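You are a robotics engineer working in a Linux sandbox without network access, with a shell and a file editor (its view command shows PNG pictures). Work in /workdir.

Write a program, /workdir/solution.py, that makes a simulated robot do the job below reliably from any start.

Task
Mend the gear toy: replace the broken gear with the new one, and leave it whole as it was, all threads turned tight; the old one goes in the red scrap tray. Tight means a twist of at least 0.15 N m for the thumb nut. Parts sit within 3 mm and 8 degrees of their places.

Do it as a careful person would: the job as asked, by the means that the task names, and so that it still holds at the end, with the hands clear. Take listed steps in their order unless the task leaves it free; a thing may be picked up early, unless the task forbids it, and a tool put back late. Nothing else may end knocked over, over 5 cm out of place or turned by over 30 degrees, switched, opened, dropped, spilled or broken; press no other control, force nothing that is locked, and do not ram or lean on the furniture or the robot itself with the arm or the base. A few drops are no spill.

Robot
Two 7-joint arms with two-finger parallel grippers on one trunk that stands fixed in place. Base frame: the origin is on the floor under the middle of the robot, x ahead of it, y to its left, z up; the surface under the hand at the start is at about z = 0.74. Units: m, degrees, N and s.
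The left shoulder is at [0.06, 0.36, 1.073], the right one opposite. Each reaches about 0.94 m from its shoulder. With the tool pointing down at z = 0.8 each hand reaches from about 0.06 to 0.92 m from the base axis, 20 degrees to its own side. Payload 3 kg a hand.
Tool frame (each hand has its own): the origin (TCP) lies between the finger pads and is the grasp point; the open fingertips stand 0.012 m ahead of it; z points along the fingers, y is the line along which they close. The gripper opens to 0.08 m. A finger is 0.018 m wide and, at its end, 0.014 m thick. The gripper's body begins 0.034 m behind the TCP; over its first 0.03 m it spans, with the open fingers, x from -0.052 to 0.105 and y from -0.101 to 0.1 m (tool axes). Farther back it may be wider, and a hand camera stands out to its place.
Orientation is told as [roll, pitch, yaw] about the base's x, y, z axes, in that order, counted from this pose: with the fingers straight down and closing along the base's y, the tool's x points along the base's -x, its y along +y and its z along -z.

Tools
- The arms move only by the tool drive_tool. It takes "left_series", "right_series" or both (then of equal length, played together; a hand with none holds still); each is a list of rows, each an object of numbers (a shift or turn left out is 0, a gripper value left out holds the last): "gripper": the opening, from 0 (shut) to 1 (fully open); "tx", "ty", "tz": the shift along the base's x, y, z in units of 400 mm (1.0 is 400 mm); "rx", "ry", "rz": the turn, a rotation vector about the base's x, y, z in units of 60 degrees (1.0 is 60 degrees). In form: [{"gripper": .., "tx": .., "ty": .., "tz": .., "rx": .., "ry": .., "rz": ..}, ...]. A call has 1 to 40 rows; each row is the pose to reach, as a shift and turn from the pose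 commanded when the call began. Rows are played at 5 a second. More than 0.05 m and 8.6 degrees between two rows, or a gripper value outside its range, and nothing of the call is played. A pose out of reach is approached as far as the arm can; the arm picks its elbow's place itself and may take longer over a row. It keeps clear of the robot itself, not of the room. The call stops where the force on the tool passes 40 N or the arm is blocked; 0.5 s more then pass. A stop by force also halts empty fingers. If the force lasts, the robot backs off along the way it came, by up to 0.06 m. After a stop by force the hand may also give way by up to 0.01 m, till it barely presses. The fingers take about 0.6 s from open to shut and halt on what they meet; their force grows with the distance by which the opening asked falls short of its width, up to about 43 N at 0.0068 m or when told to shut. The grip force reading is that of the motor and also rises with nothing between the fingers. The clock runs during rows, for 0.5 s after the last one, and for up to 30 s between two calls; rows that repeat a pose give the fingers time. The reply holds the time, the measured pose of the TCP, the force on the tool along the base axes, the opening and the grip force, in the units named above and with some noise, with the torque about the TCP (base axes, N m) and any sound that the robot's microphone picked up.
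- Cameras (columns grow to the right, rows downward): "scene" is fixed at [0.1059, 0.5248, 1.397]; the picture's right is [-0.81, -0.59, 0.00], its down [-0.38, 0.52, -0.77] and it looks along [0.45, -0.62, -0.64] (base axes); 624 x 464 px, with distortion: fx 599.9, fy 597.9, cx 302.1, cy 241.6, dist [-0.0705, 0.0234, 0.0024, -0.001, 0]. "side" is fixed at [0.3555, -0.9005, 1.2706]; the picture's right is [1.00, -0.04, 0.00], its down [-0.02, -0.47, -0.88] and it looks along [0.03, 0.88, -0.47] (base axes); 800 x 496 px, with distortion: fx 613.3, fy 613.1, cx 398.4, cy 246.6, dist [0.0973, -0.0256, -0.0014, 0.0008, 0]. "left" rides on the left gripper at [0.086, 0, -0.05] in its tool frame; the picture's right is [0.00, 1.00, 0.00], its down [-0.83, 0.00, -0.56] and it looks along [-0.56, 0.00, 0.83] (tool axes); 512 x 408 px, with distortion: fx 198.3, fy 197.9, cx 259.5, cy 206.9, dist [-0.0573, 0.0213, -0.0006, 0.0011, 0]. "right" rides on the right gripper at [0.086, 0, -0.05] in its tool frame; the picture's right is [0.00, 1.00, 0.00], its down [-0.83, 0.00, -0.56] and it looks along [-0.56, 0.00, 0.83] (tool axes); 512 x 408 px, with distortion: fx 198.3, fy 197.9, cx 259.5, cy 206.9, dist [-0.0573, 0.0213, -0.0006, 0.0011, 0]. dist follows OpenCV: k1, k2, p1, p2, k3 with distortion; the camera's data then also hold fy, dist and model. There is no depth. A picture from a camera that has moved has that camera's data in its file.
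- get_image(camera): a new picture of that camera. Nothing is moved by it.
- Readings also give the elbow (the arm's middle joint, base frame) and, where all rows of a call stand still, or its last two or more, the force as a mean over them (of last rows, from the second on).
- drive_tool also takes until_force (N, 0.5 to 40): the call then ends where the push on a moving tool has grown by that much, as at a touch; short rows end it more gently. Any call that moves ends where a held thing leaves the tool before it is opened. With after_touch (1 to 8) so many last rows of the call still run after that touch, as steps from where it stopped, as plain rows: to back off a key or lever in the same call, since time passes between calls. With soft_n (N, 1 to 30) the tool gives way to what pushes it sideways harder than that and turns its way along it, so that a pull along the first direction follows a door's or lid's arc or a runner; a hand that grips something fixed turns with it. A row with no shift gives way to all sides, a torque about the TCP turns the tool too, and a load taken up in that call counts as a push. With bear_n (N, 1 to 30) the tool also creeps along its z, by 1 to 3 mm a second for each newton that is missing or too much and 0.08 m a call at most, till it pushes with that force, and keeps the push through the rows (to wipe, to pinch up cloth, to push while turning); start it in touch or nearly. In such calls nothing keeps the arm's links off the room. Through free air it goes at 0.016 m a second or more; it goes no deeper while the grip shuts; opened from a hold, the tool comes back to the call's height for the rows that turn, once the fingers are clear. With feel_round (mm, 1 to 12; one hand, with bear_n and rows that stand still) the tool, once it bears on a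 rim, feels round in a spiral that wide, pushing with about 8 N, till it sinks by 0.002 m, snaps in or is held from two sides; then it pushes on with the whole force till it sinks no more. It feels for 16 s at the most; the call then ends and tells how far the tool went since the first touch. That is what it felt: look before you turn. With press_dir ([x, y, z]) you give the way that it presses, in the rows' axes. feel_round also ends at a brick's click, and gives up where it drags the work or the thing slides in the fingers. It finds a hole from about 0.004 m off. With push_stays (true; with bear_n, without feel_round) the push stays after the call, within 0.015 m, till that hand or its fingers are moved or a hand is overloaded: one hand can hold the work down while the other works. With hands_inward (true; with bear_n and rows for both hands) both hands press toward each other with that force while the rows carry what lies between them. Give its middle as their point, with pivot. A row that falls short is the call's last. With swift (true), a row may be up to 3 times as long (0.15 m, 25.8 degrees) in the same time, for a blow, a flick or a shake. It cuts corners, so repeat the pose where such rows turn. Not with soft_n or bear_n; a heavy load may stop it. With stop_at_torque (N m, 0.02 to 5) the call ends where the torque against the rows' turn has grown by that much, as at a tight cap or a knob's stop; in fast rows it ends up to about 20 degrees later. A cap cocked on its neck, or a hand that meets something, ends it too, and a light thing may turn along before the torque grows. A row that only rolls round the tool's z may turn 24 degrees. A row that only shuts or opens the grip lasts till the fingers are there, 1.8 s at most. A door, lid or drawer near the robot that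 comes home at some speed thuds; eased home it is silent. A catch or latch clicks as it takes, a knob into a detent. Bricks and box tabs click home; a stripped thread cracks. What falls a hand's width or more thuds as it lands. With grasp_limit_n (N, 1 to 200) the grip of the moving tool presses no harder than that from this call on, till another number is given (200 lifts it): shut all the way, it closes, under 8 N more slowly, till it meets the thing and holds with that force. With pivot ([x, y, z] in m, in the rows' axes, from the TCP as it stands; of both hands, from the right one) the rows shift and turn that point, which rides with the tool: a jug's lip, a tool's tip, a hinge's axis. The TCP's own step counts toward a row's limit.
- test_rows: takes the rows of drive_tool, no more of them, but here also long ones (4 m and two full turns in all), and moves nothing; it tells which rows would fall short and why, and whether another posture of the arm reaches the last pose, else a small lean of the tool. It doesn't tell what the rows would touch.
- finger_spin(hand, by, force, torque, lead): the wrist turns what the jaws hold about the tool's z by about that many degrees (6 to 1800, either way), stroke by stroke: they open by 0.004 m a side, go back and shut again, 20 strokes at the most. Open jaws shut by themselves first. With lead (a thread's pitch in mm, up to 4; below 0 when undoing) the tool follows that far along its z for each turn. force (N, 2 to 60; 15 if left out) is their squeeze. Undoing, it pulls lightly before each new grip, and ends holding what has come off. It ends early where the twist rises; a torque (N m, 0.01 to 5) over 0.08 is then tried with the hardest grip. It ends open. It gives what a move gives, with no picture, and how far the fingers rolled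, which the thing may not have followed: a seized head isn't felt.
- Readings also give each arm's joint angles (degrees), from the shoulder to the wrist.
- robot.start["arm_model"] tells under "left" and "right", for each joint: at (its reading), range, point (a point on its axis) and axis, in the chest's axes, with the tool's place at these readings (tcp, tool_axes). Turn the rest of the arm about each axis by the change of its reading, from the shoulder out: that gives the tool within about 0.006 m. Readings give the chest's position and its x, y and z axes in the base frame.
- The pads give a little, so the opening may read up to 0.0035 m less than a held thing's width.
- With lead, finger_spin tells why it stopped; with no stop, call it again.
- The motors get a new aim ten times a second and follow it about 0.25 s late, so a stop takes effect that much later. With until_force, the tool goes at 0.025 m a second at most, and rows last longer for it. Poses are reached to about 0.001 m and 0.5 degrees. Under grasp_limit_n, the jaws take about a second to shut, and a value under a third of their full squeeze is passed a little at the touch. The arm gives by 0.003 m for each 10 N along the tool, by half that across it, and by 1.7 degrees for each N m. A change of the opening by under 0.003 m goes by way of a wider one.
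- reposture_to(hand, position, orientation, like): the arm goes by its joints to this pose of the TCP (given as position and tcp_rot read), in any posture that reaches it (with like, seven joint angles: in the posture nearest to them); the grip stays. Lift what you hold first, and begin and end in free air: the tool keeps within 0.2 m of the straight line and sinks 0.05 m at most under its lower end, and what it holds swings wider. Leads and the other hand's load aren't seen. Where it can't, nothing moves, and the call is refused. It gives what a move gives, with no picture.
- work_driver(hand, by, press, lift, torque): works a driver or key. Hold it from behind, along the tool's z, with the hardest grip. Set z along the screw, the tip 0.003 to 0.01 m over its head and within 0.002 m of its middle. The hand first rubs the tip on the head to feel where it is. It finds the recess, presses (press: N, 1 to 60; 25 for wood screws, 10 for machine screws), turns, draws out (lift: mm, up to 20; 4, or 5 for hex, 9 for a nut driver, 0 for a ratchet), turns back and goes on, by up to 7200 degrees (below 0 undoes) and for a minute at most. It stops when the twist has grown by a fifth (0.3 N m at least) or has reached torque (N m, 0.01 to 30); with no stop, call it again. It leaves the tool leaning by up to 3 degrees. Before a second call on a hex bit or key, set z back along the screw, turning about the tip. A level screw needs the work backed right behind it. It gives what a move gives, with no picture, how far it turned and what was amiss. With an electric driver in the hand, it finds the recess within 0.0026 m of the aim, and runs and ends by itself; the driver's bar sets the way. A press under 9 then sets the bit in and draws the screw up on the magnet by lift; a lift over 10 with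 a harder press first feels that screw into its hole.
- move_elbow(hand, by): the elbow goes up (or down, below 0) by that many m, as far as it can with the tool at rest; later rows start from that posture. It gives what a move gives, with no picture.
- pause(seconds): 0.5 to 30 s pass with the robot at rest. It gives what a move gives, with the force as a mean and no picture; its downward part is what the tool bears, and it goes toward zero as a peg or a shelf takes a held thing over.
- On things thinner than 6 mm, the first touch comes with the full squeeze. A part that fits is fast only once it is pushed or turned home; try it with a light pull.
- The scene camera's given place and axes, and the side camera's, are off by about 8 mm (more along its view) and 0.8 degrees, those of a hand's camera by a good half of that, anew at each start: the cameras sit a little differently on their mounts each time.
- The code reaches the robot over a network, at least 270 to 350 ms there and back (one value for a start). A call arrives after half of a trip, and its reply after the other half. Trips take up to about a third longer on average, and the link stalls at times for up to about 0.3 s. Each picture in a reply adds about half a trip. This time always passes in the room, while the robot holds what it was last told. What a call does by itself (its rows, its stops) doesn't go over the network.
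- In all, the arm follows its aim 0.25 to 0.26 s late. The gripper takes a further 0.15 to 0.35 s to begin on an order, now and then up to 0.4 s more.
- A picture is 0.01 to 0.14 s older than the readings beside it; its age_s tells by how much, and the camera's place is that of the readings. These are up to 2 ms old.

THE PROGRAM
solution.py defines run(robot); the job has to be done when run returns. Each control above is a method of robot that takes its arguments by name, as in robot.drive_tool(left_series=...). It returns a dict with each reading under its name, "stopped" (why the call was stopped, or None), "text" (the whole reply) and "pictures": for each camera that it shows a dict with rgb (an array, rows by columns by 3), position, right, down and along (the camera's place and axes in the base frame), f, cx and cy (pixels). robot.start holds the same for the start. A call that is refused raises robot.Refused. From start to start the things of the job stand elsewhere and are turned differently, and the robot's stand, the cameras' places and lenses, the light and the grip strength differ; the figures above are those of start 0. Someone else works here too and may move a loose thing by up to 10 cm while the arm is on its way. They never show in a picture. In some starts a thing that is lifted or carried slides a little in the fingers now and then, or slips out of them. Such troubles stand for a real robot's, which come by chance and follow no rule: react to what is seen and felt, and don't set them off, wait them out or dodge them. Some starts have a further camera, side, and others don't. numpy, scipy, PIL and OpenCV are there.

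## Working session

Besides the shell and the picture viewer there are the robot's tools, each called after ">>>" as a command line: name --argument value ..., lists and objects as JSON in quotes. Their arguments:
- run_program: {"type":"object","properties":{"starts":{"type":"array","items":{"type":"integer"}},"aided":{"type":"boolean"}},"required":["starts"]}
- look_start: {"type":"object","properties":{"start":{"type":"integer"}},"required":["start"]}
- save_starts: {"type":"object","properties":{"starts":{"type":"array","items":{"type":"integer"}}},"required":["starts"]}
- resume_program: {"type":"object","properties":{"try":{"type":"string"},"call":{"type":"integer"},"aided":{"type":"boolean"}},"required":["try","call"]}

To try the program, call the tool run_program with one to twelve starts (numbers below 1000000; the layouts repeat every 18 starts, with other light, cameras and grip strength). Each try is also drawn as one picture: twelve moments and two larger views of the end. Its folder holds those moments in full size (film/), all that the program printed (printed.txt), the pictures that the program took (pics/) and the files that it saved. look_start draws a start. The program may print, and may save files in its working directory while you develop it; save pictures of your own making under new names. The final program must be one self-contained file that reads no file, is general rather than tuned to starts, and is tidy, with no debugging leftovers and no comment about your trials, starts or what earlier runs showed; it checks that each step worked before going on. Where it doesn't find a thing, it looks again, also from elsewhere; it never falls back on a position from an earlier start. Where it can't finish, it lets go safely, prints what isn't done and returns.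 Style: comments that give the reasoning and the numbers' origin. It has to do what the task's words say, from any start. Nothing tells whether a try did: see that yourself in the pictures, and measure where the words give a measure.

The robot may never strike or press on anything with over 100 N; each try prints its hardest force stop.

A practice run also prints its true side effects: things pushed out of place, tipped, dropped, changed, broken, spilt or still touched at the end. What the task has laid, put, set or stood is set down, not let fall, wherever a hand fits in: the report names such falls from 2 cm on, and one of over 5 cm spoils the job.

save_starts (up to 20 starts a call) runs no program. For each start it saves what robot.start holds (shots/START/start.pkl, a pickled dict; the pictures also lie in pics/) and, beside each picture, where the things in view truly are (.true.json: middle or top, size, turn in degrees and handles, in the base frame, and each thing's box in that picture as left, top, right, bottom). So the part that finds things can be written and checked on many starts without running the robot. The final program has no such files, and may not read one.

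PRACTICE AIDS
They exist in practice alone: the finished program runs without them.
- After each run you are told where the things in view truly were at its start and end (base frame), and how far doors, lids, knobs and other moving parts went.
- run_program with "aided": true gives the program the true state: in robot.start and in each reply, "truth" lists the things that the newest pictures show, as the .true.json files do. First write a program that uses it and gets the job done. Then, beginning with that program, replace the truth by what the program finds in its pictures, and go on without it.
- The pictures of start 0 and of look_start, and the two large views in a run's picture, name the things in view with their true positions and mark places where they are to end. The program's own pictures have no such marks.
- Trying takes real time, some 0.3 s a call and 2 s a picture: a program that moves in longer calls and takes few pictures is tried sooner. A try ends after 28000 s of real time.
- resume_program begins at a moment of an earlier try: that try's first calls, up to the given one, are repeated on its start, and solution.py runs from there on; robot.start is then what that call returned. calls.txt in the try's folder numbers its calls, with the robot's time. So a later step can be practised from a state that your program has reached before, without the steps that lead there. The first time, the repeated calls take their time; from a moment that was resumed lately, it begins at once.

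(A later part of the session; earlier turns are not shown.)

>>> run_program --starts '[334,335,336,337,338,339,340,341,342,343,344,345]'

```text
start 334: the program ran to its end; ended at 993 s after 432 calls; force stops 0; side effects: none; picture: runs/068_start334/film.png
truly, at the start (base frame, m): gear toy base middle [0.428, -0.065, 0.777], turned -142.0 degrees; crank gear middle [0.461, -0.04, 0.788], turned -127.0 degrees; flower gear middle [0.395, -0.091, 0.788], turned -127.0 degrees; new gear middle [0.496, -0.321, 0.759], turned -10.0 degrees; gear cover middle [0.428, -0.065, 0.795], turned -142.0 degrees; thumb nut middle [0.494, -0.014, 0.801], turned -142.0 degrees; thumb nut middle [0.361, -0.117, 0.801], turned -142.0 degrees; crank middle [0.455, -0.048, 0.819], turned -127.0 degrees; flower wheel middle [0.393, -0.093, 0.816], turned -127.0 degrees; broken gear middle [0.43, -0.068, 0.778], turned -142.0 degrees; scrap top [0.539, 0.229, 0.753], turned -90.0 degrees; red scrap tray middle [0.539, 0.229, 0.761], turned -90.0 degrees; gear toy leaflet middle [0.735, 0.039, 0.873], turned -91.0 degrees; tennis ball middle [0.628, 0.483, 0.777], turned 79.0 degrees; white odds dish middle [0.628, 0.483, 0.751], turned -100.0 degrees; repair board middle [0.457, -0.04, 0.744], turned -90.0 degrees
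truly, at the end (base frame, m): gear toy base middle [0.429, -0.068, 0.777], turned -143.0 degrees; crank gear middle [0.463, -0.043, 0.788], turned -128.0 degrees; flower gear middle [0.395, -0.094, 0.788], turned -128.0 degrees; new gear middle [0.429, -0.068, 0.778], turned 15.0 degrees; gear cover middle [0.428, -0.069, 0.795], turned -143.0 degrees; thumb nut middle [0.496, -0.017, 0.801], turned -130.0 degrees; thumb nut middle [0.362, -0.119, 0.801], turned -39.0 degrees; crank middle [0.456, -0.052, 0.819], turned -128.0 degrees; flower wheel middle [0.394, -0.095, 0.816], turned -127.0 degrees; broken gear middle [0.538, 0.231, 0.763], turned 29.0 degrees; scrap top [0.539, 0.229, 0.753], turned -90.0 degrees; repair board middle [0.457, -0.041, 0.744], turned -90.0 degrees; red scrap tray middle [0.539, 0.229, 0.761], turned -90.0 degrees; tennis ball middle [0.628, 0.483, 0.777], turned 79.0 degrees; white odds dish middle [0.628, 0.483, 0.751], turned -100.0 degrees; gear toy leaflet middle [0.735, 0.039, 0.873], turned -91.0 degrees
Trying again: the flower wheel has been moved.
The toy is mended, and the broken gear is in the scrap tray.

start 335: the program ran to its end; ended at 963 s after 434 calls; force stops 1, the hardest at 44 N; side effects: none; picture: runs/068_start335/film.png
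truly, at the start (base frame, m): gear toy base middle [0.369, -0.26, 0.777], turned -83.0 degrees; crank gear middle [0.364, -0.218, 0.788], turned -68.0 degrees; flower gear middle [0.374, -0.302, 0.788], turned -68.0 degrees; new gear middle [0.409, -0.061, 0.759], turned 70.0 degrees; gear cover middle [0.369, -0.26, 0.795], turned -83.0 degrees; thumb nut middle [0.359, -0.177, 0.801], turned -83.0 degrees; thumb nut middle [0.379, -0.343, 0.801], turned -83.0 degrees; crank middle [0.368, -0.228, 0.819], turned -68.0 degrees; flower wheel middle [0.375, -0.303, 0.816], turned -68.0 degrees; broken gear middle [0.372, -0.26, 0.778], turned -83.0 degrees; scrap top [0.523, -0.075, 0.753], turned -113.0 degrees; red scrap tray middle [0.523, -0.075, 0.761], turned -113.0 degrees; repair board middle [0.415, -0.135, 0.744], turned -92.0 degrees; gear toy leaflet middle [0.749, -0.126, 0.873], turned -90.0 degrees
truly, at the end (base frame, m): gear toy base middle [0.371, -0.257, 0.777], turned -83.0 degrees; crank gear middle [0.366, -0.215, 0.788], turned -75.0 degrees; flower gear middle [0.375, -0.299, 0.788], turned -74.0 degrees; new gear middle [0.37, -0.257, 0.778], turned -33.0 degrees; gear cover middle [0.371, -0.258, 0.795], turned -83.0 degrees; thumb nut middle [0.361, -0.174, 0.801], turned 29.0 degrees; thumb nut middle [0.38, -0.341, 0.801], turned -68.0 degrees; crank middle [0.368, -0.226, 0.819], turned -76.0 degrees; flower wheel middle [0.375, -0.301, 0.816], turned -77.0 degrees; broken gear middle [0.527, -0.073, 0.763], turned -81.0 degrees; scrap top [0.523, -0.075, 0.753], turned -113.0 degrees; repair board middle [0.415, -0.135, 0.744], turned -92.0 degrees; tennis ball middle [0.462, 0.369, 0.777], turned 94.0 degrees; red scrap tray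 middle [0.523, -0.075, 0.761], turned -113.0 degrees; white odds dish middle [0.462, 0.369, 0.751], turned -85.0 degrees; gear toy leaflet middle [0.749, -0.126, 0.873], turned -90.0 degrees
The toy is mended, and the broken gear is in the scrap tray.

start 336: the program ran to its end; ended at 930 s after 424 calls; force stops 0; side effects: none; picture: runs/068_start336/film.png
truly, at the start (base frame, m): gear toy base middle [0.496, -0.085, 0.777], turned -102.0 degrees; crank gear middle [0.505, -0.044, 0.788], turned -87.0 degrees; flower gear middle [0.487, -0.126, 0.788], turned -87.0 degrees; new gear middle [0.468, -0.313, 0.759], turned -169.0 degrees; gear cover middle [0.496, -0.085, 0.795], turned -102.0 degrees; thumb nut middle [0.514, -0.003, 0.801], turned -102.0 degrees; thumb nut middle [0.478, -0.167, 0.801], turned -102.0 degrees; crank middle [0.506, -0.054, 0.819], turned -87.0 degrees; flower wheel middle [0.487, -0.128, 0.816], turned -87.0 degrees; broken gear middle [0.499, -0.085, 0.778], turned -102.0 degrees; scrap top [0.47, 0.127, 0.753], turned 178.0 degrees; red scrap tray middle [0.47, 0.127, 0.761], turned 178.0 degrees; repair board middle [0.459, -0.047, 0.744], turned -90.0 degrees; gear toy leaflet middle [0.808, 0.048, 0.873], turned -85.0 degrees
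truly, at the end (base frame, m): gear toy base middle [0.497, -0.083, 0.777], turned -102.0 degrees; crank gear middle [0.506, -0.042, 0.788], turned -88.0 degrees; flower gear middle [0.489, -0.124, 0.788], turned -87.0 degrees; new gear middle [0.498, -0.083, 0.778], turned -102.0 degrees; gear cover middle [0.498, -0.082, 0.795], turned -102.0 degrees; thumb nut middle [0.515, 0.0, 0.801], turned 33.0 degrees; thumb nut middle [0.48, -0.165, 0.801], turned -121.0 degrees; crank middle [0.507, -0.052, 0.819], turned -86.0 degrees; flower wheel middle [0.489, -0.126, 0.816], turned -86.0 degrees; broken gear middle [0.473, 0.13, 0.763], turned -91.0 degrees; scrap top [0.47, 0.127, 0.753], turned 178.0 degrees; repair board middle [0.459, -0.047, 0.744], turned -90.0 degrees; red scrap tray middle [0.47, 0.127, 0.761], turned 178.0 degrees; tennis ball middle [0.769, 0.387, 0.777], turned 66.0 degrees; gear toy leaflet middle [0.808, 0.048, 0.873], turned -85.0 degrees; white odds dish middle [0.769, 0.387, 0.751], turned -113.0 degrees
The toy is mended, and the broken gear is in the scrap tray.

start 337: the program ran to its end; ended at 973 s after 426 calls; force stops 0; side effects: none; picture: runs/068_start337/film.png
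truly, at the start (base frame, m): gear toy base middle [0.436, -0.205, 0.777], turned -81.0 degrees; crank gear middle [0.429, -0.163, 0.788], turned -66.0 degrees; flower gear middle [0.443, -0.246, 0.788], turned -66.0 degrees; new gear middle [0.594, -0.359, 0.759], turned 2.0 degrees; gear cover middle [0.436, -0.205, 0.795], turned -81.0 degrees; thumb nut middle [0.422, -0.122, 0.801], turned -81.0 degrees; thumb nut middle [0.449, -0.288, 0.801], turned -81.0 degrees; crank middle [0.434, -0.173, 0.819], turned -66.0 degrees; flower wheel middle [0.443, -0.248, 0.816], turned -66.0 degrees; broken gear middle [0.439, -0.204, 0.778], turned -81.0 degrees; scrap top [0.476, 0.023, 0.753], turned 94.0 degrees; red scrap tray middle [0.476, 0.023, 0.761], turned 94.0 degrees; gear toy leaflet middle [0.816, -0.05, 0.873], turned -100.0 degrees; repair board middle [0.465, -0.138, 0.744], turned -90.0 degrees
truly, at the end (base frame, m): gear toy base middle [0.435, -0.205, 0.777], turned -81.0 degrees; crank gear middle [0.429, -0.164, 0.788], turned -67.0 degrees; flower gear middle [0.442, -0.247, 0.788], turned -67.0 degrees; new gear middle [0.436, -0.205, 0.778], turned 54.0 degrees; gear cover middle [0.436, -0.205, 0.795], turned -81.0 degrees; thumb nut middle [0.423, -0.122, 0.801], turned -98.0 degrees; thumb nut middle [0.448, -0.288, 0.801], turned -48.0 degrees; crank middle [0.434, -0.174, 0.819], turned -66.0 degrees; flower wheel middle [0.443, -0.249, 0.816], turned -66.0 degrees; broken gear middle [0.48, 0.026, 0.763], turned -86.0 degrees; scrap top [0.476, 0.023, 0.753], turned 94.0 degrees; repair board middle [0.465, -0.138, 0.744], turned -90.0 degrees; red scrap tray middle [0.476, 0.023, 0.761], turned 94.0 degrees; tennis ball middle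 [0.622, 0.409, 0.777], turned 91.0 degrees; white odds dish middle [0.622, 0.409, 0.751], turned -88.0 degrees; gear toy leaflet middle [0.816, -0.05, 0.873], turned -100.0 degrees
The toy is mended, and the broken gear is in the scrap tray.

start 338: the program ran to its end; ended at 967 s after 443 calls; force stops 0; side effects: none; picture: runs/068_start338/film.png
truly, at the start (base frame, m): gear toy base middle [0.387, -0.182, 0.777], turned -81.0 degrees; crank gear middle [0.381, -0.14, 0.788], turned -66.0 degrees; flower gear middle [0.394, -0.223, 0.788], turned -66.0 degrees; new gear middle [0.558, -0.459, 0.759], turned 11.0 degrees; gear cover middle [0.387, -0.182, 0.795], turned -81.0 degrees; thumb nut middle [0.374, -0.098, 0.801], turned -81.0 degrees; thumb nut middle [0.4, -0.265, 0.801], turned -81.0 degrees; crank middle [0.385, -0.15, 0.819], turned -66.0 degrees; flower wheel middle [0.394, -0.225, 0.816], turned -66.0 degrees; broken gear middle [0.39, -0.181, 0.778], turned -81.0 degrees; scrap top [0.507, 0.068, 0.753], turned -92.0 degrees; red scrap tray middle [0.507, 0.068, 0.761], turned -92.0 degrees; repair board middle [0.419, -0.2, 0.744], turned -92.0 degrees; gear toy leaflet middle [0.778, -0.13, 0.873], turned -100.0 degrees; tennis ball middle [0.552, 0.325, 0.777], turned 84.0 degrees; white odds dish middle [0.552, 0.325, 0.751], turned -95.0 degrees
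truly, at the end (base frame, m): gear toy base middle [0.388, -0.183, 0.777], turned -81.0 degrees; crank gear middle [0.381, -0.141, 0.788], turned -66.0 degrees; flower gear middle [0.395, -0.224, 0.788], turned -67.0 degrees; new gear middle [0.388, -0.182, 0.778], turned -12.0 degrees; gear cover middle [0.389, -0.183, 0.795], turned -81.0 degrees; thumb nut middle [0.374, -0.1, 0.801], turned 114.0 degrees; thumb nut middle [0.402, -0.266, 0.801], turned -65.0 degrees; crank middle [0.386, -0.151, 0.819], turned -67.0 degrees; flower wheel middle [0.396, -0.226, 0.816], turned -67.0 degrees; broken gear middle [0.512, 0.07, 0.763], turned -92.0 degrees; scrap top [0.507, 0.067, 0.753], turned -92.0 degrees; tennis ball middle [0.552, 0.325, 0.777], turned 84.0 degrees; repair board middle [0.419, -0.2, 0.744], turned -92.0 degrees; white odds dish middle [0.552, 0.325, 0.751], turned -95.0 degrees; red scrap tray middle [0.507, 0.067, 0.761], turned -92.0 degrees; folded red t-shirt middle [0.578, 0.594, 0.77], turned -89.0 degrees
The toy is mended, and the broken gear is in the scrap tray.

start 339: the program ran to its end; ended at 947 s after 424 calls; force stops 0; side effects: none; picture: runs/068_start339/film.png
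truly, at the start (base frame, m): gear toy base middle [0.38, -0.089, 0.777], turned -90.0 degrees; crank gear middle [0.38, -0.047, 0.788], turned -75.0 degrees; flower gear middle [0.381, -0.131, 0.788], turned -75.0 degrees; new gear middle [0.494, -0.236, 0.759], turned 116.0 degrees; gear cover middle [0.38, -0.089, 0.795], turned -90.0 degrees; thumb nut middle [0.38, -0.005, 0.801], turned -90.0 degrees; thumb nut middle [0.381, -0.173, 0.801], turned -90.0 degrees; crank middle [0.383, -0.058, 0.819], turned -75.0 degrees; flower wheel middle [0.381, -0.133, 0.816], turned -75.0 degrees; broken gear middle [0.383, -0.089, 0.778], turned -90.0 degrees; scrap top [0.474, 0.161, 0.753], turned -90.0 degrees; red scrap tray middle [0.474, 0.161, 0.761], turned -90.0 degrees; gear toy leaflet middle [0.743, 0.01, 0.873], turned -87.0 degrees; repair board middle [0.396, -0.11, 0.744], turned -90.0 degrees; sample pot plant middle [0.874, -0.44, 0.851], turned -90.0 degrees; tennis ball middle [0.634, 0.42, 0.777], turned 101.0 degrees
truly, at the end (base frame, m): gear toy base middle [0.378, -0.089, 0.777], turned -90.0 degrees; crank gear middle [0.377, -0.047, 0.788], turned -75.0 degrees; flower gear middle [0.379, -0.132, 0.788], turned -74.0 degrees; new gear middle [0.378, -0.089, 0.778], turned 158.0 degrees; gear cover middle [0.378, -0.089, 0.795], turned -89.0 degrees; thumb nut middle [0.377, -0.005, 0.801], turned 13.0 degrees; thumb nut middle [0.379, -0.173, 0.801], turned -79.0 degrees; crank middle [0.38, -0.058, 0.819], turned -74.0 degrees; flower wheel middle [0.379, -0.134, 0.816], turned -78.0 degrees; broken gear middle [0.477, 0.163, 0.763], turned -90.0 degrees; scrap top [0.475, 0.161, 0.753], turned -90.0 degrees; repair board middle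 [0.396, -0.11, 0.744], turned -90.0 degrees; red scrap tray middle [0.475, 0.161, 0.761], turned -90.0 degrees; gear toy leaflet middle [0.743, 0.01, 0.873], turned -87.0 degrees
The toy is mended, and the broken gear is in the scrap tray.

start 340: the program ran to its end; ended at 999 s after 437 calls; force stops 0; side effects: none; picture: runs/068_start340/film.png
truly, at the start (base frame, m): gear toy base middle [0.478, 0.022, 0.777], turned -77.0 degrees; crank gear middle [0.469, 0.063, 0.788], turned -62.0 degrees; flower gear middle [0.487, -0.019, 0.788], turned -62.0 degrees; new gear middle [0.488, -0.191, 0.759], turned 45.0 degrees; gear cover middle [0.478, 0.022, 0.795], turned -77.0 degrees; thumb nut middle [0.46, 0.104, 0.801], turned -77.0 degrees; thumb nut middle [0.496, -0.06, 0.801], turned -77.0 degrees; crank middle [0.474, 0.053, 0.819], turned -62.0 degrees; flower wheel middle [0.488, -0.021, 0.816], turned -62.0 degrees; broken gear middle [0.481, 0.023, 0.778], turned -77.0 degrees; scrap top [0.503, 0.238, 0.753], turned -90.0 degrees; red scrap tray middle [0.503, 0.238, 0.761], turned -90.0 degrees; gear toy leaflet middle [0.72, 0.002, 0.873], turned -90.0 degrees; sample pot plant middle [0.874, -0.34, 0.851], turned -90.0 degrees; tennis ball middle [0.651, 0.465, 0.777], turned 97.0 degrees; white odds dish middle [0.651, 0.465, 0.751], turned -82.0 degrees
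truly, at the end (base frame, m): gear toy base middle [0.478, 0.023, 0.777], turned -77.0 degrees; crank gear middle [0.469, 0.064, 0.788], turned -51.0 degrees; flower gear middle [0.487, -0.019, 0.788], turned -51.0 degrees; new gear middle [0.478, 0.023, 0.778], turned -40.0 degrees; gear cover middle [0.477, 0.022, 0.795], turned -78.0 degrees; thumb nut middle [0.46, 0.105, 0.801], turned 20.0 degrees; thumb nut middle [0.496, -0.059, 0.801], turned -48.0 degrees; crank middle [0.475, 0.055, 0.819], turned -54.0 degrees; flower wheel middle [0.488, -0.02, 0.816], turned -54.0 degrees; broken gear middle [0.506, 0.239, 0.763], turned -54.0 degrees; scrap top [0.504, 0.238, 0.753], turned -90.0 degrees; repair board middle [0.423, -0.032, 0.744], turned -90.0 degrees; gear toy leaflet middle [0.72, 0.002, 0.873], turned -90.0 degrees; red scrap tray middle [0.504, 0.238, 0.761], turned -90.0 degrees; sample pot plant middle [0.874, -0.34, 0.851], turned -90.0 degrees
The toy is mended, and the broken gear is in the scrap tray.

start 341: the program ran to its end; ended at 1010 s after 441 calls; force stops 0; side effects: none; picture: runs/068_start341/film.png
truly, at the start (base frame, m): gear toy base middle [0.434, -0.109, 0.777], turned -47.0 degrees; crank gear middle [0.406, -0.078, 0.788], turned -32.0 degrees; flower gear middle [0.463, -0.14, 0.788], turned -32.0 degrees; new gear middle [0.479, -0.273, 0.759], turned 138.0 degrees; gear cover middle [0.434, -0.109, 0.795], turned -47.0 degrees; thumb nut middle [0.377, -0.048, 0.801], turned -47.0 degrees; thumb nut middle [0.491, -0.171, 0.801], turned -47.0 degrees; crank middle [0.415, -0.084, 0.819], turned -32.0 degrees; flower wheel middle [0.465, -0.141, 0.816], turned -32.0 degrees;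 broken gear middle [0.437, -0.107, 0.778], turned -47.0 degrees; scrap top [0.544, 0.205, 0.753], turned -89.0 degrees; red scrap tray middle [0.544, 0.205, 0.761], turned -89.0 degrees; gear toy leaflet middle [0.782, 0.046, 0.873], turned -92.0 degrees; repair board middle [0.467, -0.066, 0.744], turned -89.0 degrees; tennis ball middle [0.744, 0.376, 0.777], turned 93.0 degrees; white odds dish middle [0.744, 0.376, 0.751], turned -86.0 degrees
truly, at the end (base frame, m): gear toy base middle [0.433, -0.11, 0.777], turned -48.0 degrees; crank gear middle [0.405, -0.079, 0.788], turned -32.0 degrees; flower gear middle [0.461, -0.141, 0.788], turned -31.0 degrees; new gear middle [0.433, -0.11, 0.778], turned 132.0 degrees; gear cover middle [0.433, -0.11, 0.795], turned -48.0 degrees; thumb nut middle [0.377, -0.048, 0.801], turned -15.0 degrees; thumb nut middle [0.49, -0.172, 0.801], turned 29.0 degrees; crank middle [0.414, -0.085, 0.819], turned -33.0 degrees; flower wheel middle [0.463, -0.142, 0.816], turned -32.0 degrees; broken gear middle [0.546, 0.209, 0.763], turned -27.0 degrees; scrap top [0.545, 0.205, 0.753], turned -89.0 degrees; repair board middle [0.467, -0.066, 0.744], turned -89.0 degrees; red scrap tray middle [0.545, 0.205, 0.761], turned -89.0 degrees; tennis ball middle [0.744, 0.376, 0.777], turned 93.0 degrees; white odds dish middle [0.744, 0.376, 0.751], turned -86.0 degrees; gear toy leaflet middle [0.782, 0.046, 0.873], turned -92.0 degrees
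Trying again: the new gear isn't where it was.
The toy is mended, and the broken gear is in the scrap tray.

start 342: the program ran to its end; ended at 957 s after 420 calls; force stops 0; side effects: none; picture: runs/068_start342/film.png
truly, at the start (base frame, m): gear toy base middle [0.394, -0.068, 0.777], turned -114.0 degrees; crank gear middle [0.411, -0.029, 0.788], turned -99.0 degrees; flower gear middle [0.376, -0.106, 0.788], turned -99.0 degrees; new gear middle [0.584, -0.402, 0.758], turned -8.0 degrees; gear cover middle [0.394, -0.068, 0.795], turned -114.0 degrees; thumb nut middle [0.428, 0.009, 0.801], turned -114.0 degrees; thumb nut middle [0.359, -0.144, 0.801], turned -114.0 degrees; crank middle [0.409, -0.04, 0.819], turned -99.0 degrees; flower wheel middle [0.376, -0.108, 0.816], turned -99.0 degrees; broken gear middle [0.396, -0.069, 0.778], turned -114.0 degrees; scrap top [0.489, 0.126, 0.753], turned -89.0 degrees; red scrap tray middle [0.489, 0.126, 0.761], turned -89.0 degrees; gear toy leaflet middle [0.744, 0.001, 0.873], turned -79.0 degrees; repair board middle [0.415, -0.146, 0.744], turned -89.0 degrees; tennis ball middle [0.577, 0.412, 0.777], turned 65.0 degrees; white odds dish middle [0.577, 0.412, 0.751], turned -114.0 degrees
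truly, at the end (base frame, m): gear toy base middle [0.395, -0.067, 0.777], turned -114.0 degrees; crank gear middle [0.412, -0.029, 0.788], turned -100.0 degrees; flower gear middle [0.377, -0.106, 0.788], turned -100.0 degrees; new gear middle [0.395, -0.067, 0.778], turned 43.0 degrees; gear cover middle [0.395, -0.068, 0.795], turned -114.0 degrees; thumb nut middle [0.429, 0.009, 0.801], turned 8.0 degrees; thumb nut middle [0.36, -0.144, 0.801], turned 170.0 degrees; crank middle [0.41, -0.04, 0.819], turned -98.0 degrees; flower wheel middle [0.377, -0.108, 0.816], turned -99.0 degrees; broken gear middle [0.494, 0.126, 0.763], turned -88.0 degrees; scrap top [0.49, 0.126, 0.753], turned -89.0 degrees; repair board middle [0.415, -0.145, 0.744], turned -89.0 degrees; red scrap tray middle [0.49, 0.126, 0.761], turned -89.0 degrees; gear toy leaflet middle [0.744, 0.001, 0.873], turned -79.0 degrees
The toy is mended, and the broken gear is in the scrap tray.

start 343: the program ran to its end; ended at 967 s after 434 calls; force stops 0; side effects: none; picture: runs/068_start343/film.png
truly, at the start (base frame, m): gear toy base middle [0.578, -0.124, 0.777], turned -123.0 degrees; crank gear middle [0.601, -0.088, 0.788], turned -108.0 degrees; flower gear middle [0.556, -0.159, 0.788], turned -108.0 degrees; new gear middle [0.673, -0.373, 0.759], turned -139.0 degrees; gear cover middle [0.578, -0.124, 0.795], turned -123.0 degrees; thumb nut middle [0.624, -0.053, 0.801], turned -123.0 degrees; thumb nut middle [0.533, -0.194, 0.801], turned -123.0 degrees; crank middle [0.598, -0.099, 0.819], turned -108.0 degrees; flower wheel middle [0.555, -0.161, 0.816], turned -108.0 degrees; broken gear middle [0.581, -0.125, 0.778], turned -123.0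 degrees; scrap top [0.695, 0.162, 0.753], turned -89.0 degrees; red scrap tray middle [0.695, 0.162, 0.761], turned -89.0 degrees; repair board middle [0.618, -0.109, 0.744], turned -89.0 degrees; tennis ball middle [0.676, 0.407, 0.777], turned 58.0 degrees; white odds dish middle [0.676, 0.407, 0.751], turned -121.0 degrees
truly, at the end (base frame, m): gear toy base middle [0.579, -0.125, 0.777], turned -123.0 degrees; crank gear middle [0.602, -0.09, 0.788], turned -108.0 degrees; flower gear middle [0.556, -0.16, 0.788], turned -108.0 degrees; new gear middle [0.579, -0.125, 0.778], turned -168.0 degrees; gear cover middle [0.579, -0.126, 0.795], turned -123.0 degrees; thumb nut middle [0.625, -0.055, 0.801], turned 8.0 degrees; thumb nut middle [0.533, -0.196, 0.801], turned -20.0 degrees; crank middle [0.599, -0.1, 0.819], turned -108.0 degrees; flower wheel middle [0.555, -0.162, 0.816], turned -108.0 degrees; broken gear middle [0.699, 0.163, 0.763], turned -89.0 degrees; scrap top [0.696, 0.162, 0.753], turned -89.0 degrees; repair board middle [0.619, -0.109, 0.744], turned -89.0 degrees; tennis ball middle [0.676, 0.407, 0.777], turned 58.0 degrees; red scrap tray middle [0.696, 0.162, 0.761], turned -89.0 degrees; white odds dish middle [0.676, 0.407, 0.751], turned -121.0 degrees; gear toy leaflet middle [0.928, -0.127, 0.873], turned -86.0 degrees
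The right arm stays as it is: it found no way there; nothing moved
The toy is mended, and the broken gear is in the scrap tray.

start 344: the program ran to its end; ended at 1087 s after 466 calls; force stops 0; side effects: none; picture: runs/068_start344/film.png
truly, at the start (base frame, m): gear toy base middle [0.404, -0.146, 0.777], turned -88.0 degrees; crank gear middle [0.403, -0.104, 0.788], turned -73.0 degrees; flower gear middle [0.406, -0.188, 0.788], turned -73.0 degrees; new gear middle [0.522, -0.392, 0.759], turned -175.0 degrees; gear cover middle [0.404, -0.146, 0.795], turned -88.0 degrees; thumb nut middle [0.401, -0.062, 0.801], turned -88.0 degrees; thumb nut middle [0.407, -0.23, 0.801], turned -88.0 degrees; crank middle [0.406, -0.114, 0.819], turned -73.0 degrees; flower wheel middle [0.407, -0.19, 0.816], turned -73.0 degrees; broken gear middle [0.407, -0.146, 0.778], turned -88.0 degrees; scrap top [0.489, 0.107, 0.753], turned -90.0 degrees; red scrap tray middle [0.489, 0.107, 0.761], turned -90.0 degrees; repair board middle [0.408, -0.162, 0.744], turned -90.0 degrees; gear toy leaflet middle [0.735, -0.187, 0.873], turned -101.0 degrees
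truly, at the end (base frame, m): gear toy base middle [0.408, -0.144, 0.777], turned -88.0 degrees; crank gear middle [0.406, -0.102, 0.788], turned -77.0 degrees; flower gear middle [0.409, -0.186, 0.788], turned -79.0 degrees; new gear middle [0.407, -0.144, 0.778], turned -128.0 degrees; gear cover middle [0.408, -0.145, 0.795], turned -88.0 degrees; thumb nut middle [0.404, -0.06, 0.801], turned -4.0 degrees; thumb nut middle [0.411, -0.228, 0.801], turned -79.0 degrees; crank middle [0.408, -0.113, 0.819], turned -80.0 degrees; flower wheel middle [0.41, -0.188, 0.816], turned -78.0 degrees; broken gear middle [0.493, 0.107, 0.763], turned -90.0 degrees; scrap top [0.49, 0.107, 0.753], turned -90.0 degrees; repair board middle [0.408, -0.162, 0.744], turned -90.0 degrees; red scrap tray middle [0.49, 0.107, 0.761], turned -90.0 degrees; tennis ball middle [0.703, 0.315, 0.777], turned 96.0 degrees; white odds dish middle [0.703, 0.315, 0.751], turned -83.0 degrees; gear toy leaflet middle [0.735, -0.187, 0.873], turned -101.0 degrees
Trying again: the cover didn't go on.
The toy is mended, and the broken gear is in the scrap tray.

start 345: the program ran to its end; ended at 952 s after 433 calls; force stops 0; side effects: none; picture: runs/068_start345/film.png
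truly, at the start (base frame, m): gear toy base middle [0.437, -0.175, 0.777], turned -100.0 degrees; crank gear middle [0.445, -0.134, 0.788], turned -85.0 degrees; flower gear middle [0.43, -0.216, 0.788], turned -85.0 degrees; new gear middle [0.468, -0.34, 0.759], turned 55.0 degrees; gear cover middle [0.437, -0.175, 0.795], turned -100.0 degrees; thumb nut middle [0.452, -0.092, 0.801], turned -100.0 degrees; thumb nut middle [0.423, -0.258, 0.801], turned -100.0 degrees; crank middle [0.446, -0.144, 0.819], turned -85.0 degrees; flower wheel middle [0.43, -0.218, 0.816], turned -85.0 degrees; broken gear middle [0.44, -0.175, 0.778], turned -100.0 degrees; scrap top [0.531, 0.035, 0.753], turned 87.0 degrees; red scrap tray middle [0.531, 0.035, 0.761], turned 87.0 degrees; repair board middle [0.469, -0.129, 0.744], turned -89.0 degrees; gear toy leaflet middle [0.835, -0.004, 0.873], turned -79.0 degrees
truly, at the end (base frame, m): gear toy base middle [0.438, -0.176, 0.777], turned -100.0 degrees; crank gear middle [0.445, -0.135, 0.788], turned -90.0 degrees; flower gear middle [0.431, -0.218, 0.788], turned -87.0 degrees; new gear middle [0.438, -0.176, 0.778], turned 61.0 degrees; gear cover middle [0.438, -0.176, 0.795], turned -100.0 degrees; thumb nut middle [0.453, -0.094, 0.801], turned -89.0 degrees; thumb nut middle [0.424, -0.259, 0.801], turned -62.0 degrees; crank middle [0.445, -0.146, 0.819], turned -91.0 degrees; flower wheel middle [0.431, -0.22, 0.816], turned -91.0 degrees; broken gear middle [0.534, 0.037, 0.763], turned -94.0 degrees; scrap top [0.532, 0.035, 0.753], turned 87.0 degrees; repair board middle [0.469, -0.129, 0.744], turned -89.0 degrees; red scrap tray middle [0.532, 0.035, 0.761], turned 87.0 degrees; tennis ball middle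 [0.726, 0.384, 0.777], turned 90.0 degrees; white odds dish middle [0.726, 0.384, 0.751], turned -89.0 degrees
Trying again: something slipped out of the right hand.
The toy is mended, and the broken gear is in the scrap tray.
```

```bash
cd /workdir; cmp solution.py dev/final_068.py && cmp solution.py runs/068_start345/solution.py && echo same; ls runs/068_start335 runs/068_start335/film | tr '\n' ' '; echo; head -3 runs/068_start335/calls.txt; grep -v -E 'drive_tool$|get_image$' runs/068_start335/calls.txt | head -30 | tr '\n' ';'; echo; grep -n "def screw_on" -A62 dev/src/p7_job.py | cut -d- -f2-; grep -n "TIGHT" dev/src/*.py | head
python3 - <<'EOF'
import glob,cv2,numpy as np
ims=[]
for s in range(334,346):
    f=sorted(glob.glob(f'/workdir/runs/068_start{s}/film/*.png'))
    im=cv2.imread([x for x in f if '/11_' in x][0]); im=cv2.resize(im,(480,int(480*im.shape[0]/im.shape[1])),interpolation=cv2.INTER_AREA)
    im=cv2.copyMakeBorder(im,0,max(0,360-im.shape[0]),0,0,0)[:360]
    cv2.putText(im,str(s),(4,18),0,0.6,(0,255,255),2); ims.append(im)
cv2.imwrite('/workdir/dev/ends_068.png',np.vstack([np.hstack(ims[i:i+4]) for i in (0,4,8)]))
EOF
```

```text
same
runs/068_start335: calls.txt film film.png pics printed.txt solution.py  runs/068_start335/film: 00_0s.png 01_43s.png 02_78s.png 03_117s.png 04_169s.png 05_212s.png 06_303s.png 07_385s.png 08_541s.png 09_747s.png 10_831s.png 11_963s.png 
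1 3.8 s drive_tool
2 4.1 s get_image
3 8.1 s drive_tool
82 196.5 s reposture_to;83 201.3 s reposture_to;
375:    def screw_on(self, nut):
        if nut.carrier is self.toy:
            hand = self.reach_nut(nut)  # an earlier attempt has left it somewhere on its thread
        else:
            hand, _ = self.bring(nut, range(0, 360, 30))
            self.lower_on(hand, nut, 3, THREAD)
            nut.carrier, nut.local = self.toy, raised(nut.seat, THREAD)
        for _ in range(13):
            if self.stroke(hand, nut, -1) and self.gap(nut) < NEARLY_DOWN:
                # 0.15 N m is asked for; the fingers slip over the lobes from about 0.3.
                if any(self.wrench(hand, nut, -72, twist) for twist in (0.26, 0.23, 0.2)):
                    nut.local = nut.seat
                    hand.rise(HOVER)
                    return
        self.clear_hands()
        self.run_off(nut)  # it hasn't caught the thread well, and has to be set on anew
        raise Trouble("the thumb nut didn't get tight")

    def push_on(self, part):
        """Set the crank or flower lightly on its shaft, push it over its catch and tug at it."""
        again = part.carrier is self.toy
        for hand in self.hands:
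            hand.snapped = False
        if again:
            hand, grip = self.best_grip(part)
            self.reach_for(hand, part, grip, 200)
        else:
            hand, _ = self.bring(part)
            hand.shut(200)
            self.lower_on(hand, part, 4, 0.004)
        part.carrier, part.local = self.toy, part.seat
        # The catch takes at about 10 N and has 1.3 mm of play; 2 N is half the toy's weight.
        hand.push_down(0.025, 18)
        if not hand.snapped:
            hand.push_down(0.025, 25)
        holds = hand.rise(0.005, 0.001, until_force=2)
        hand.push_down(0.01, 8)
        self.leave(hand, part)
        # Held askew, a part may jam short of its catch; a fresh grip on the shaft is straight.
        if not (holds and (hand.snapped or again)):
            raise Trouble(f"the {part.name} isn't fast")

    def look_over(self):
        """See from above that the toy stands whole, and move the hands clear."""
        hand = self.nearest_hand(place(self.toy.pose))
        point = hand.within_reach(carried(self.toy.pose, (0, 0, 0.15)))
        above = tool_pose(point, hand.yaw_at(point, -Hand.WRIST_MIDDLE))
        self.come_to(hand, self.toy, inverse(self.toy.pose) @ above, 0.08)
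        self.withdraw()


def run(robot):
    job = Job(robot)
    steps = job.steps()
    for index, (_, *step) in enumerate(steps):
        try:
            job.attempt(*step)
        except Exception as trouble:  # whatever it is, the hands mustn't stay on the toy
            undone = "; ".join(name for name, *_ in steps[index:])
            print(f"Giving up: {trouble}. Not done: {undone}.")
            try:
                job.let_go()
            except Exception as further:
```

View /workdir/dev/ends_068.png

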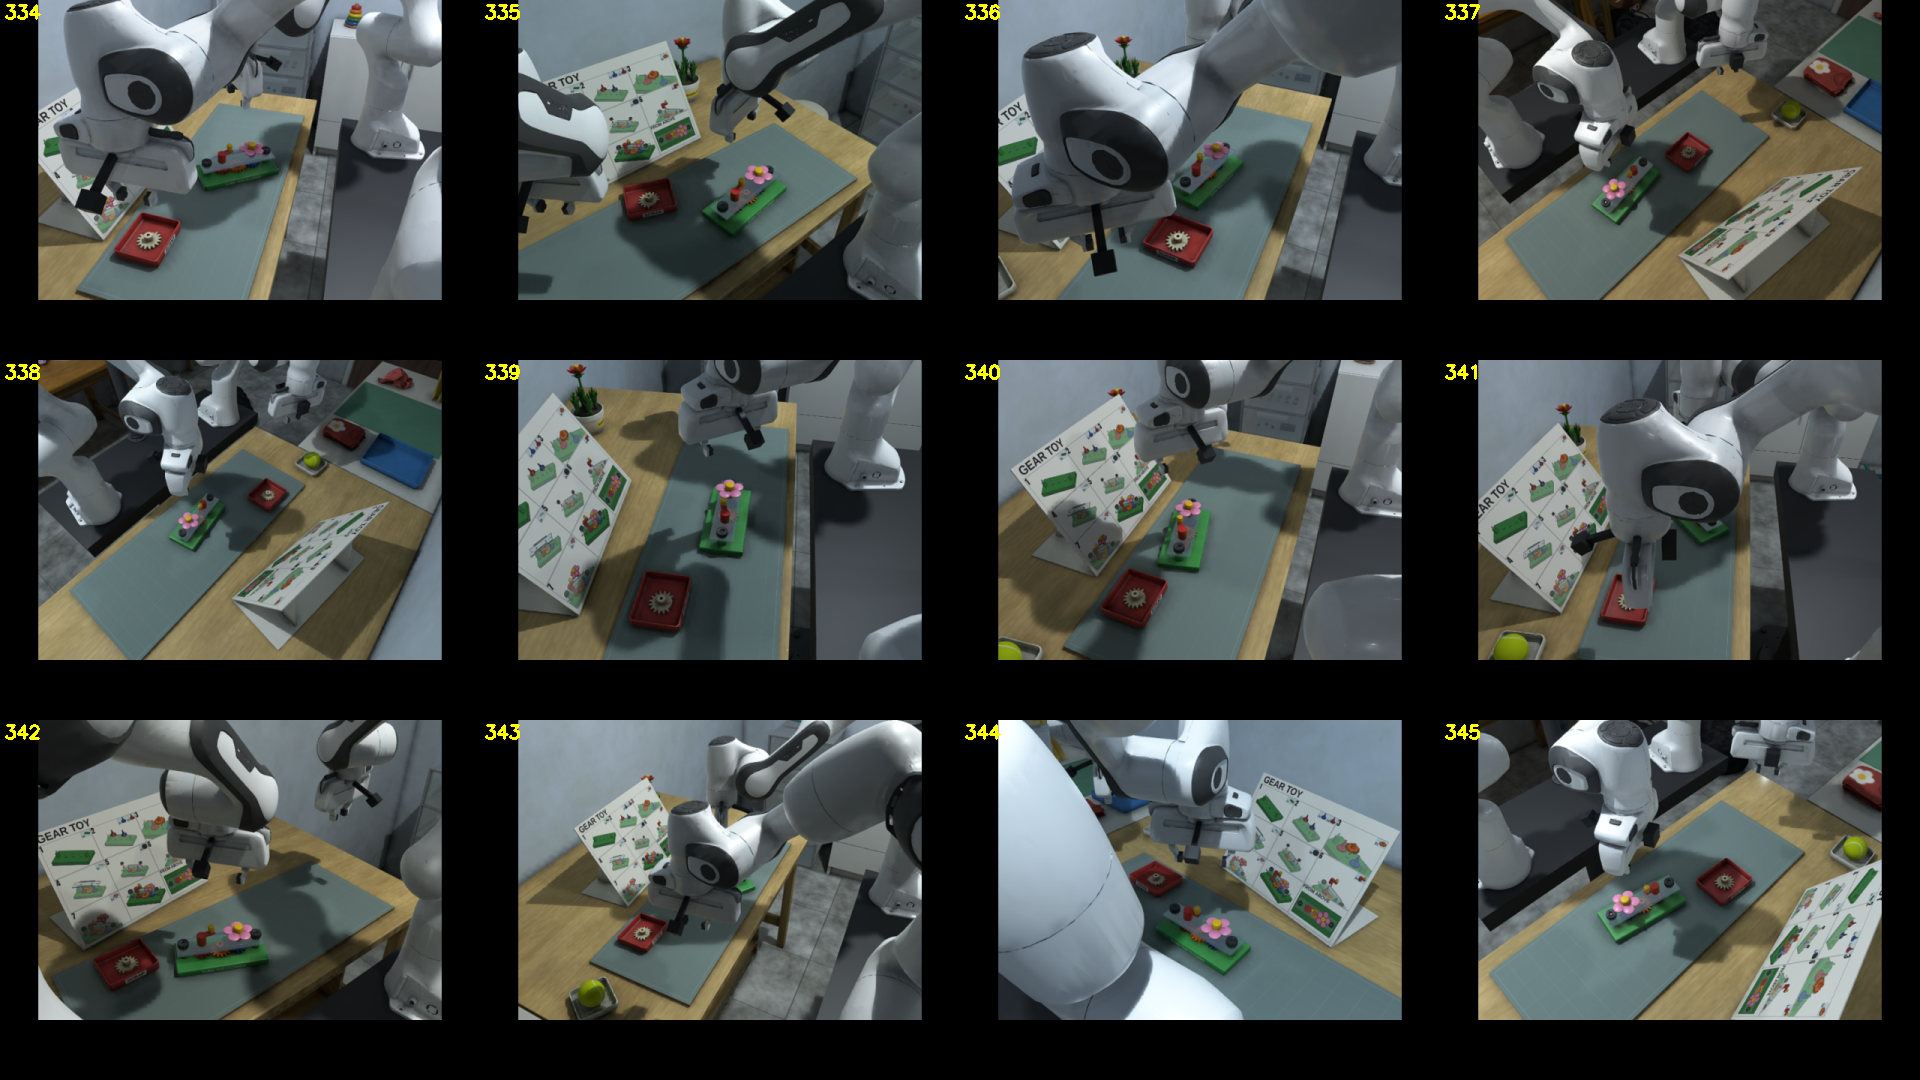

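View /workdir/runs/068_start345/film.png

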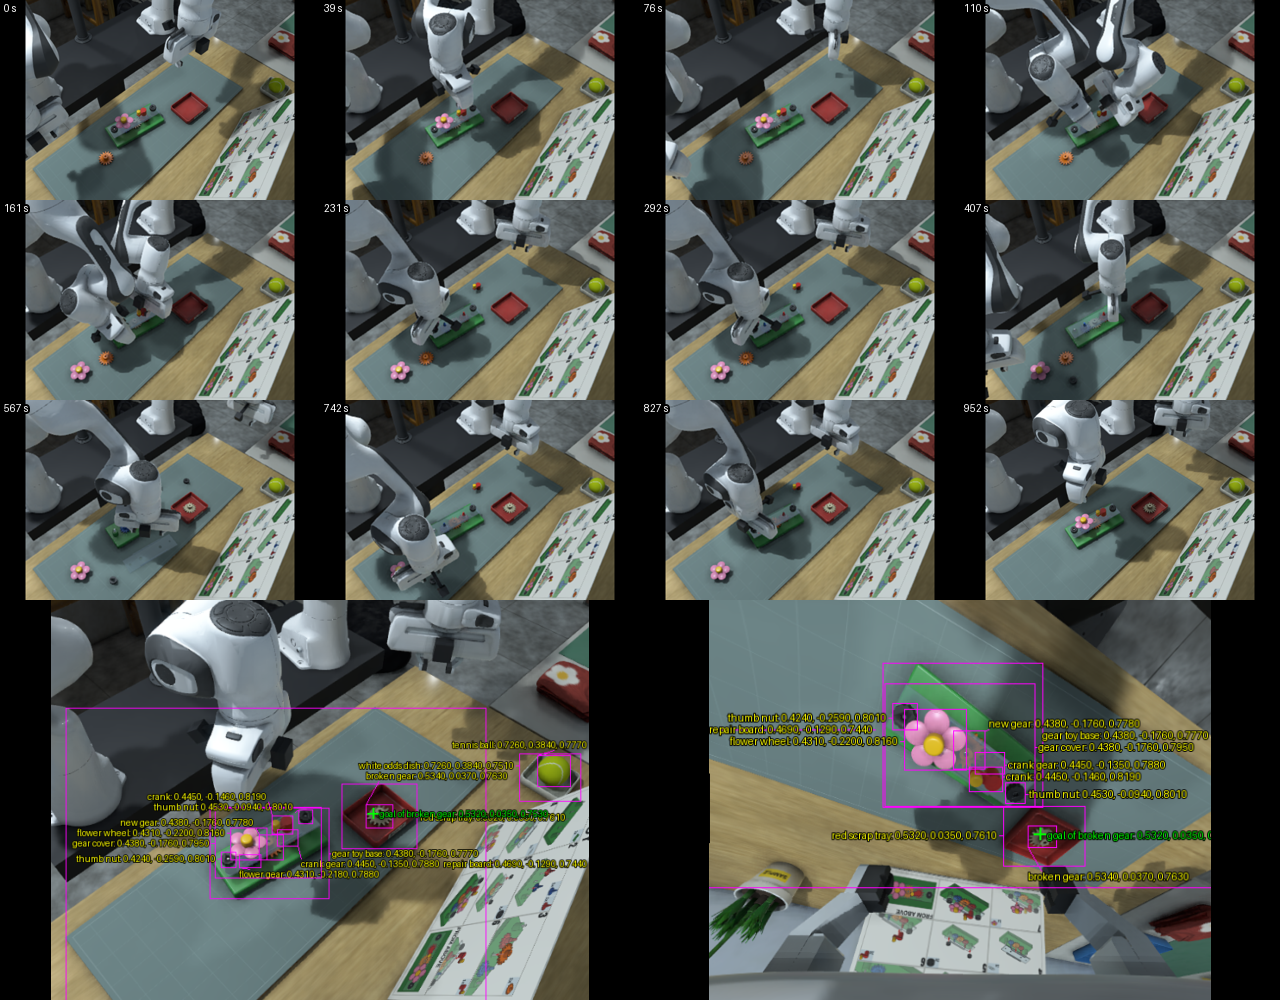

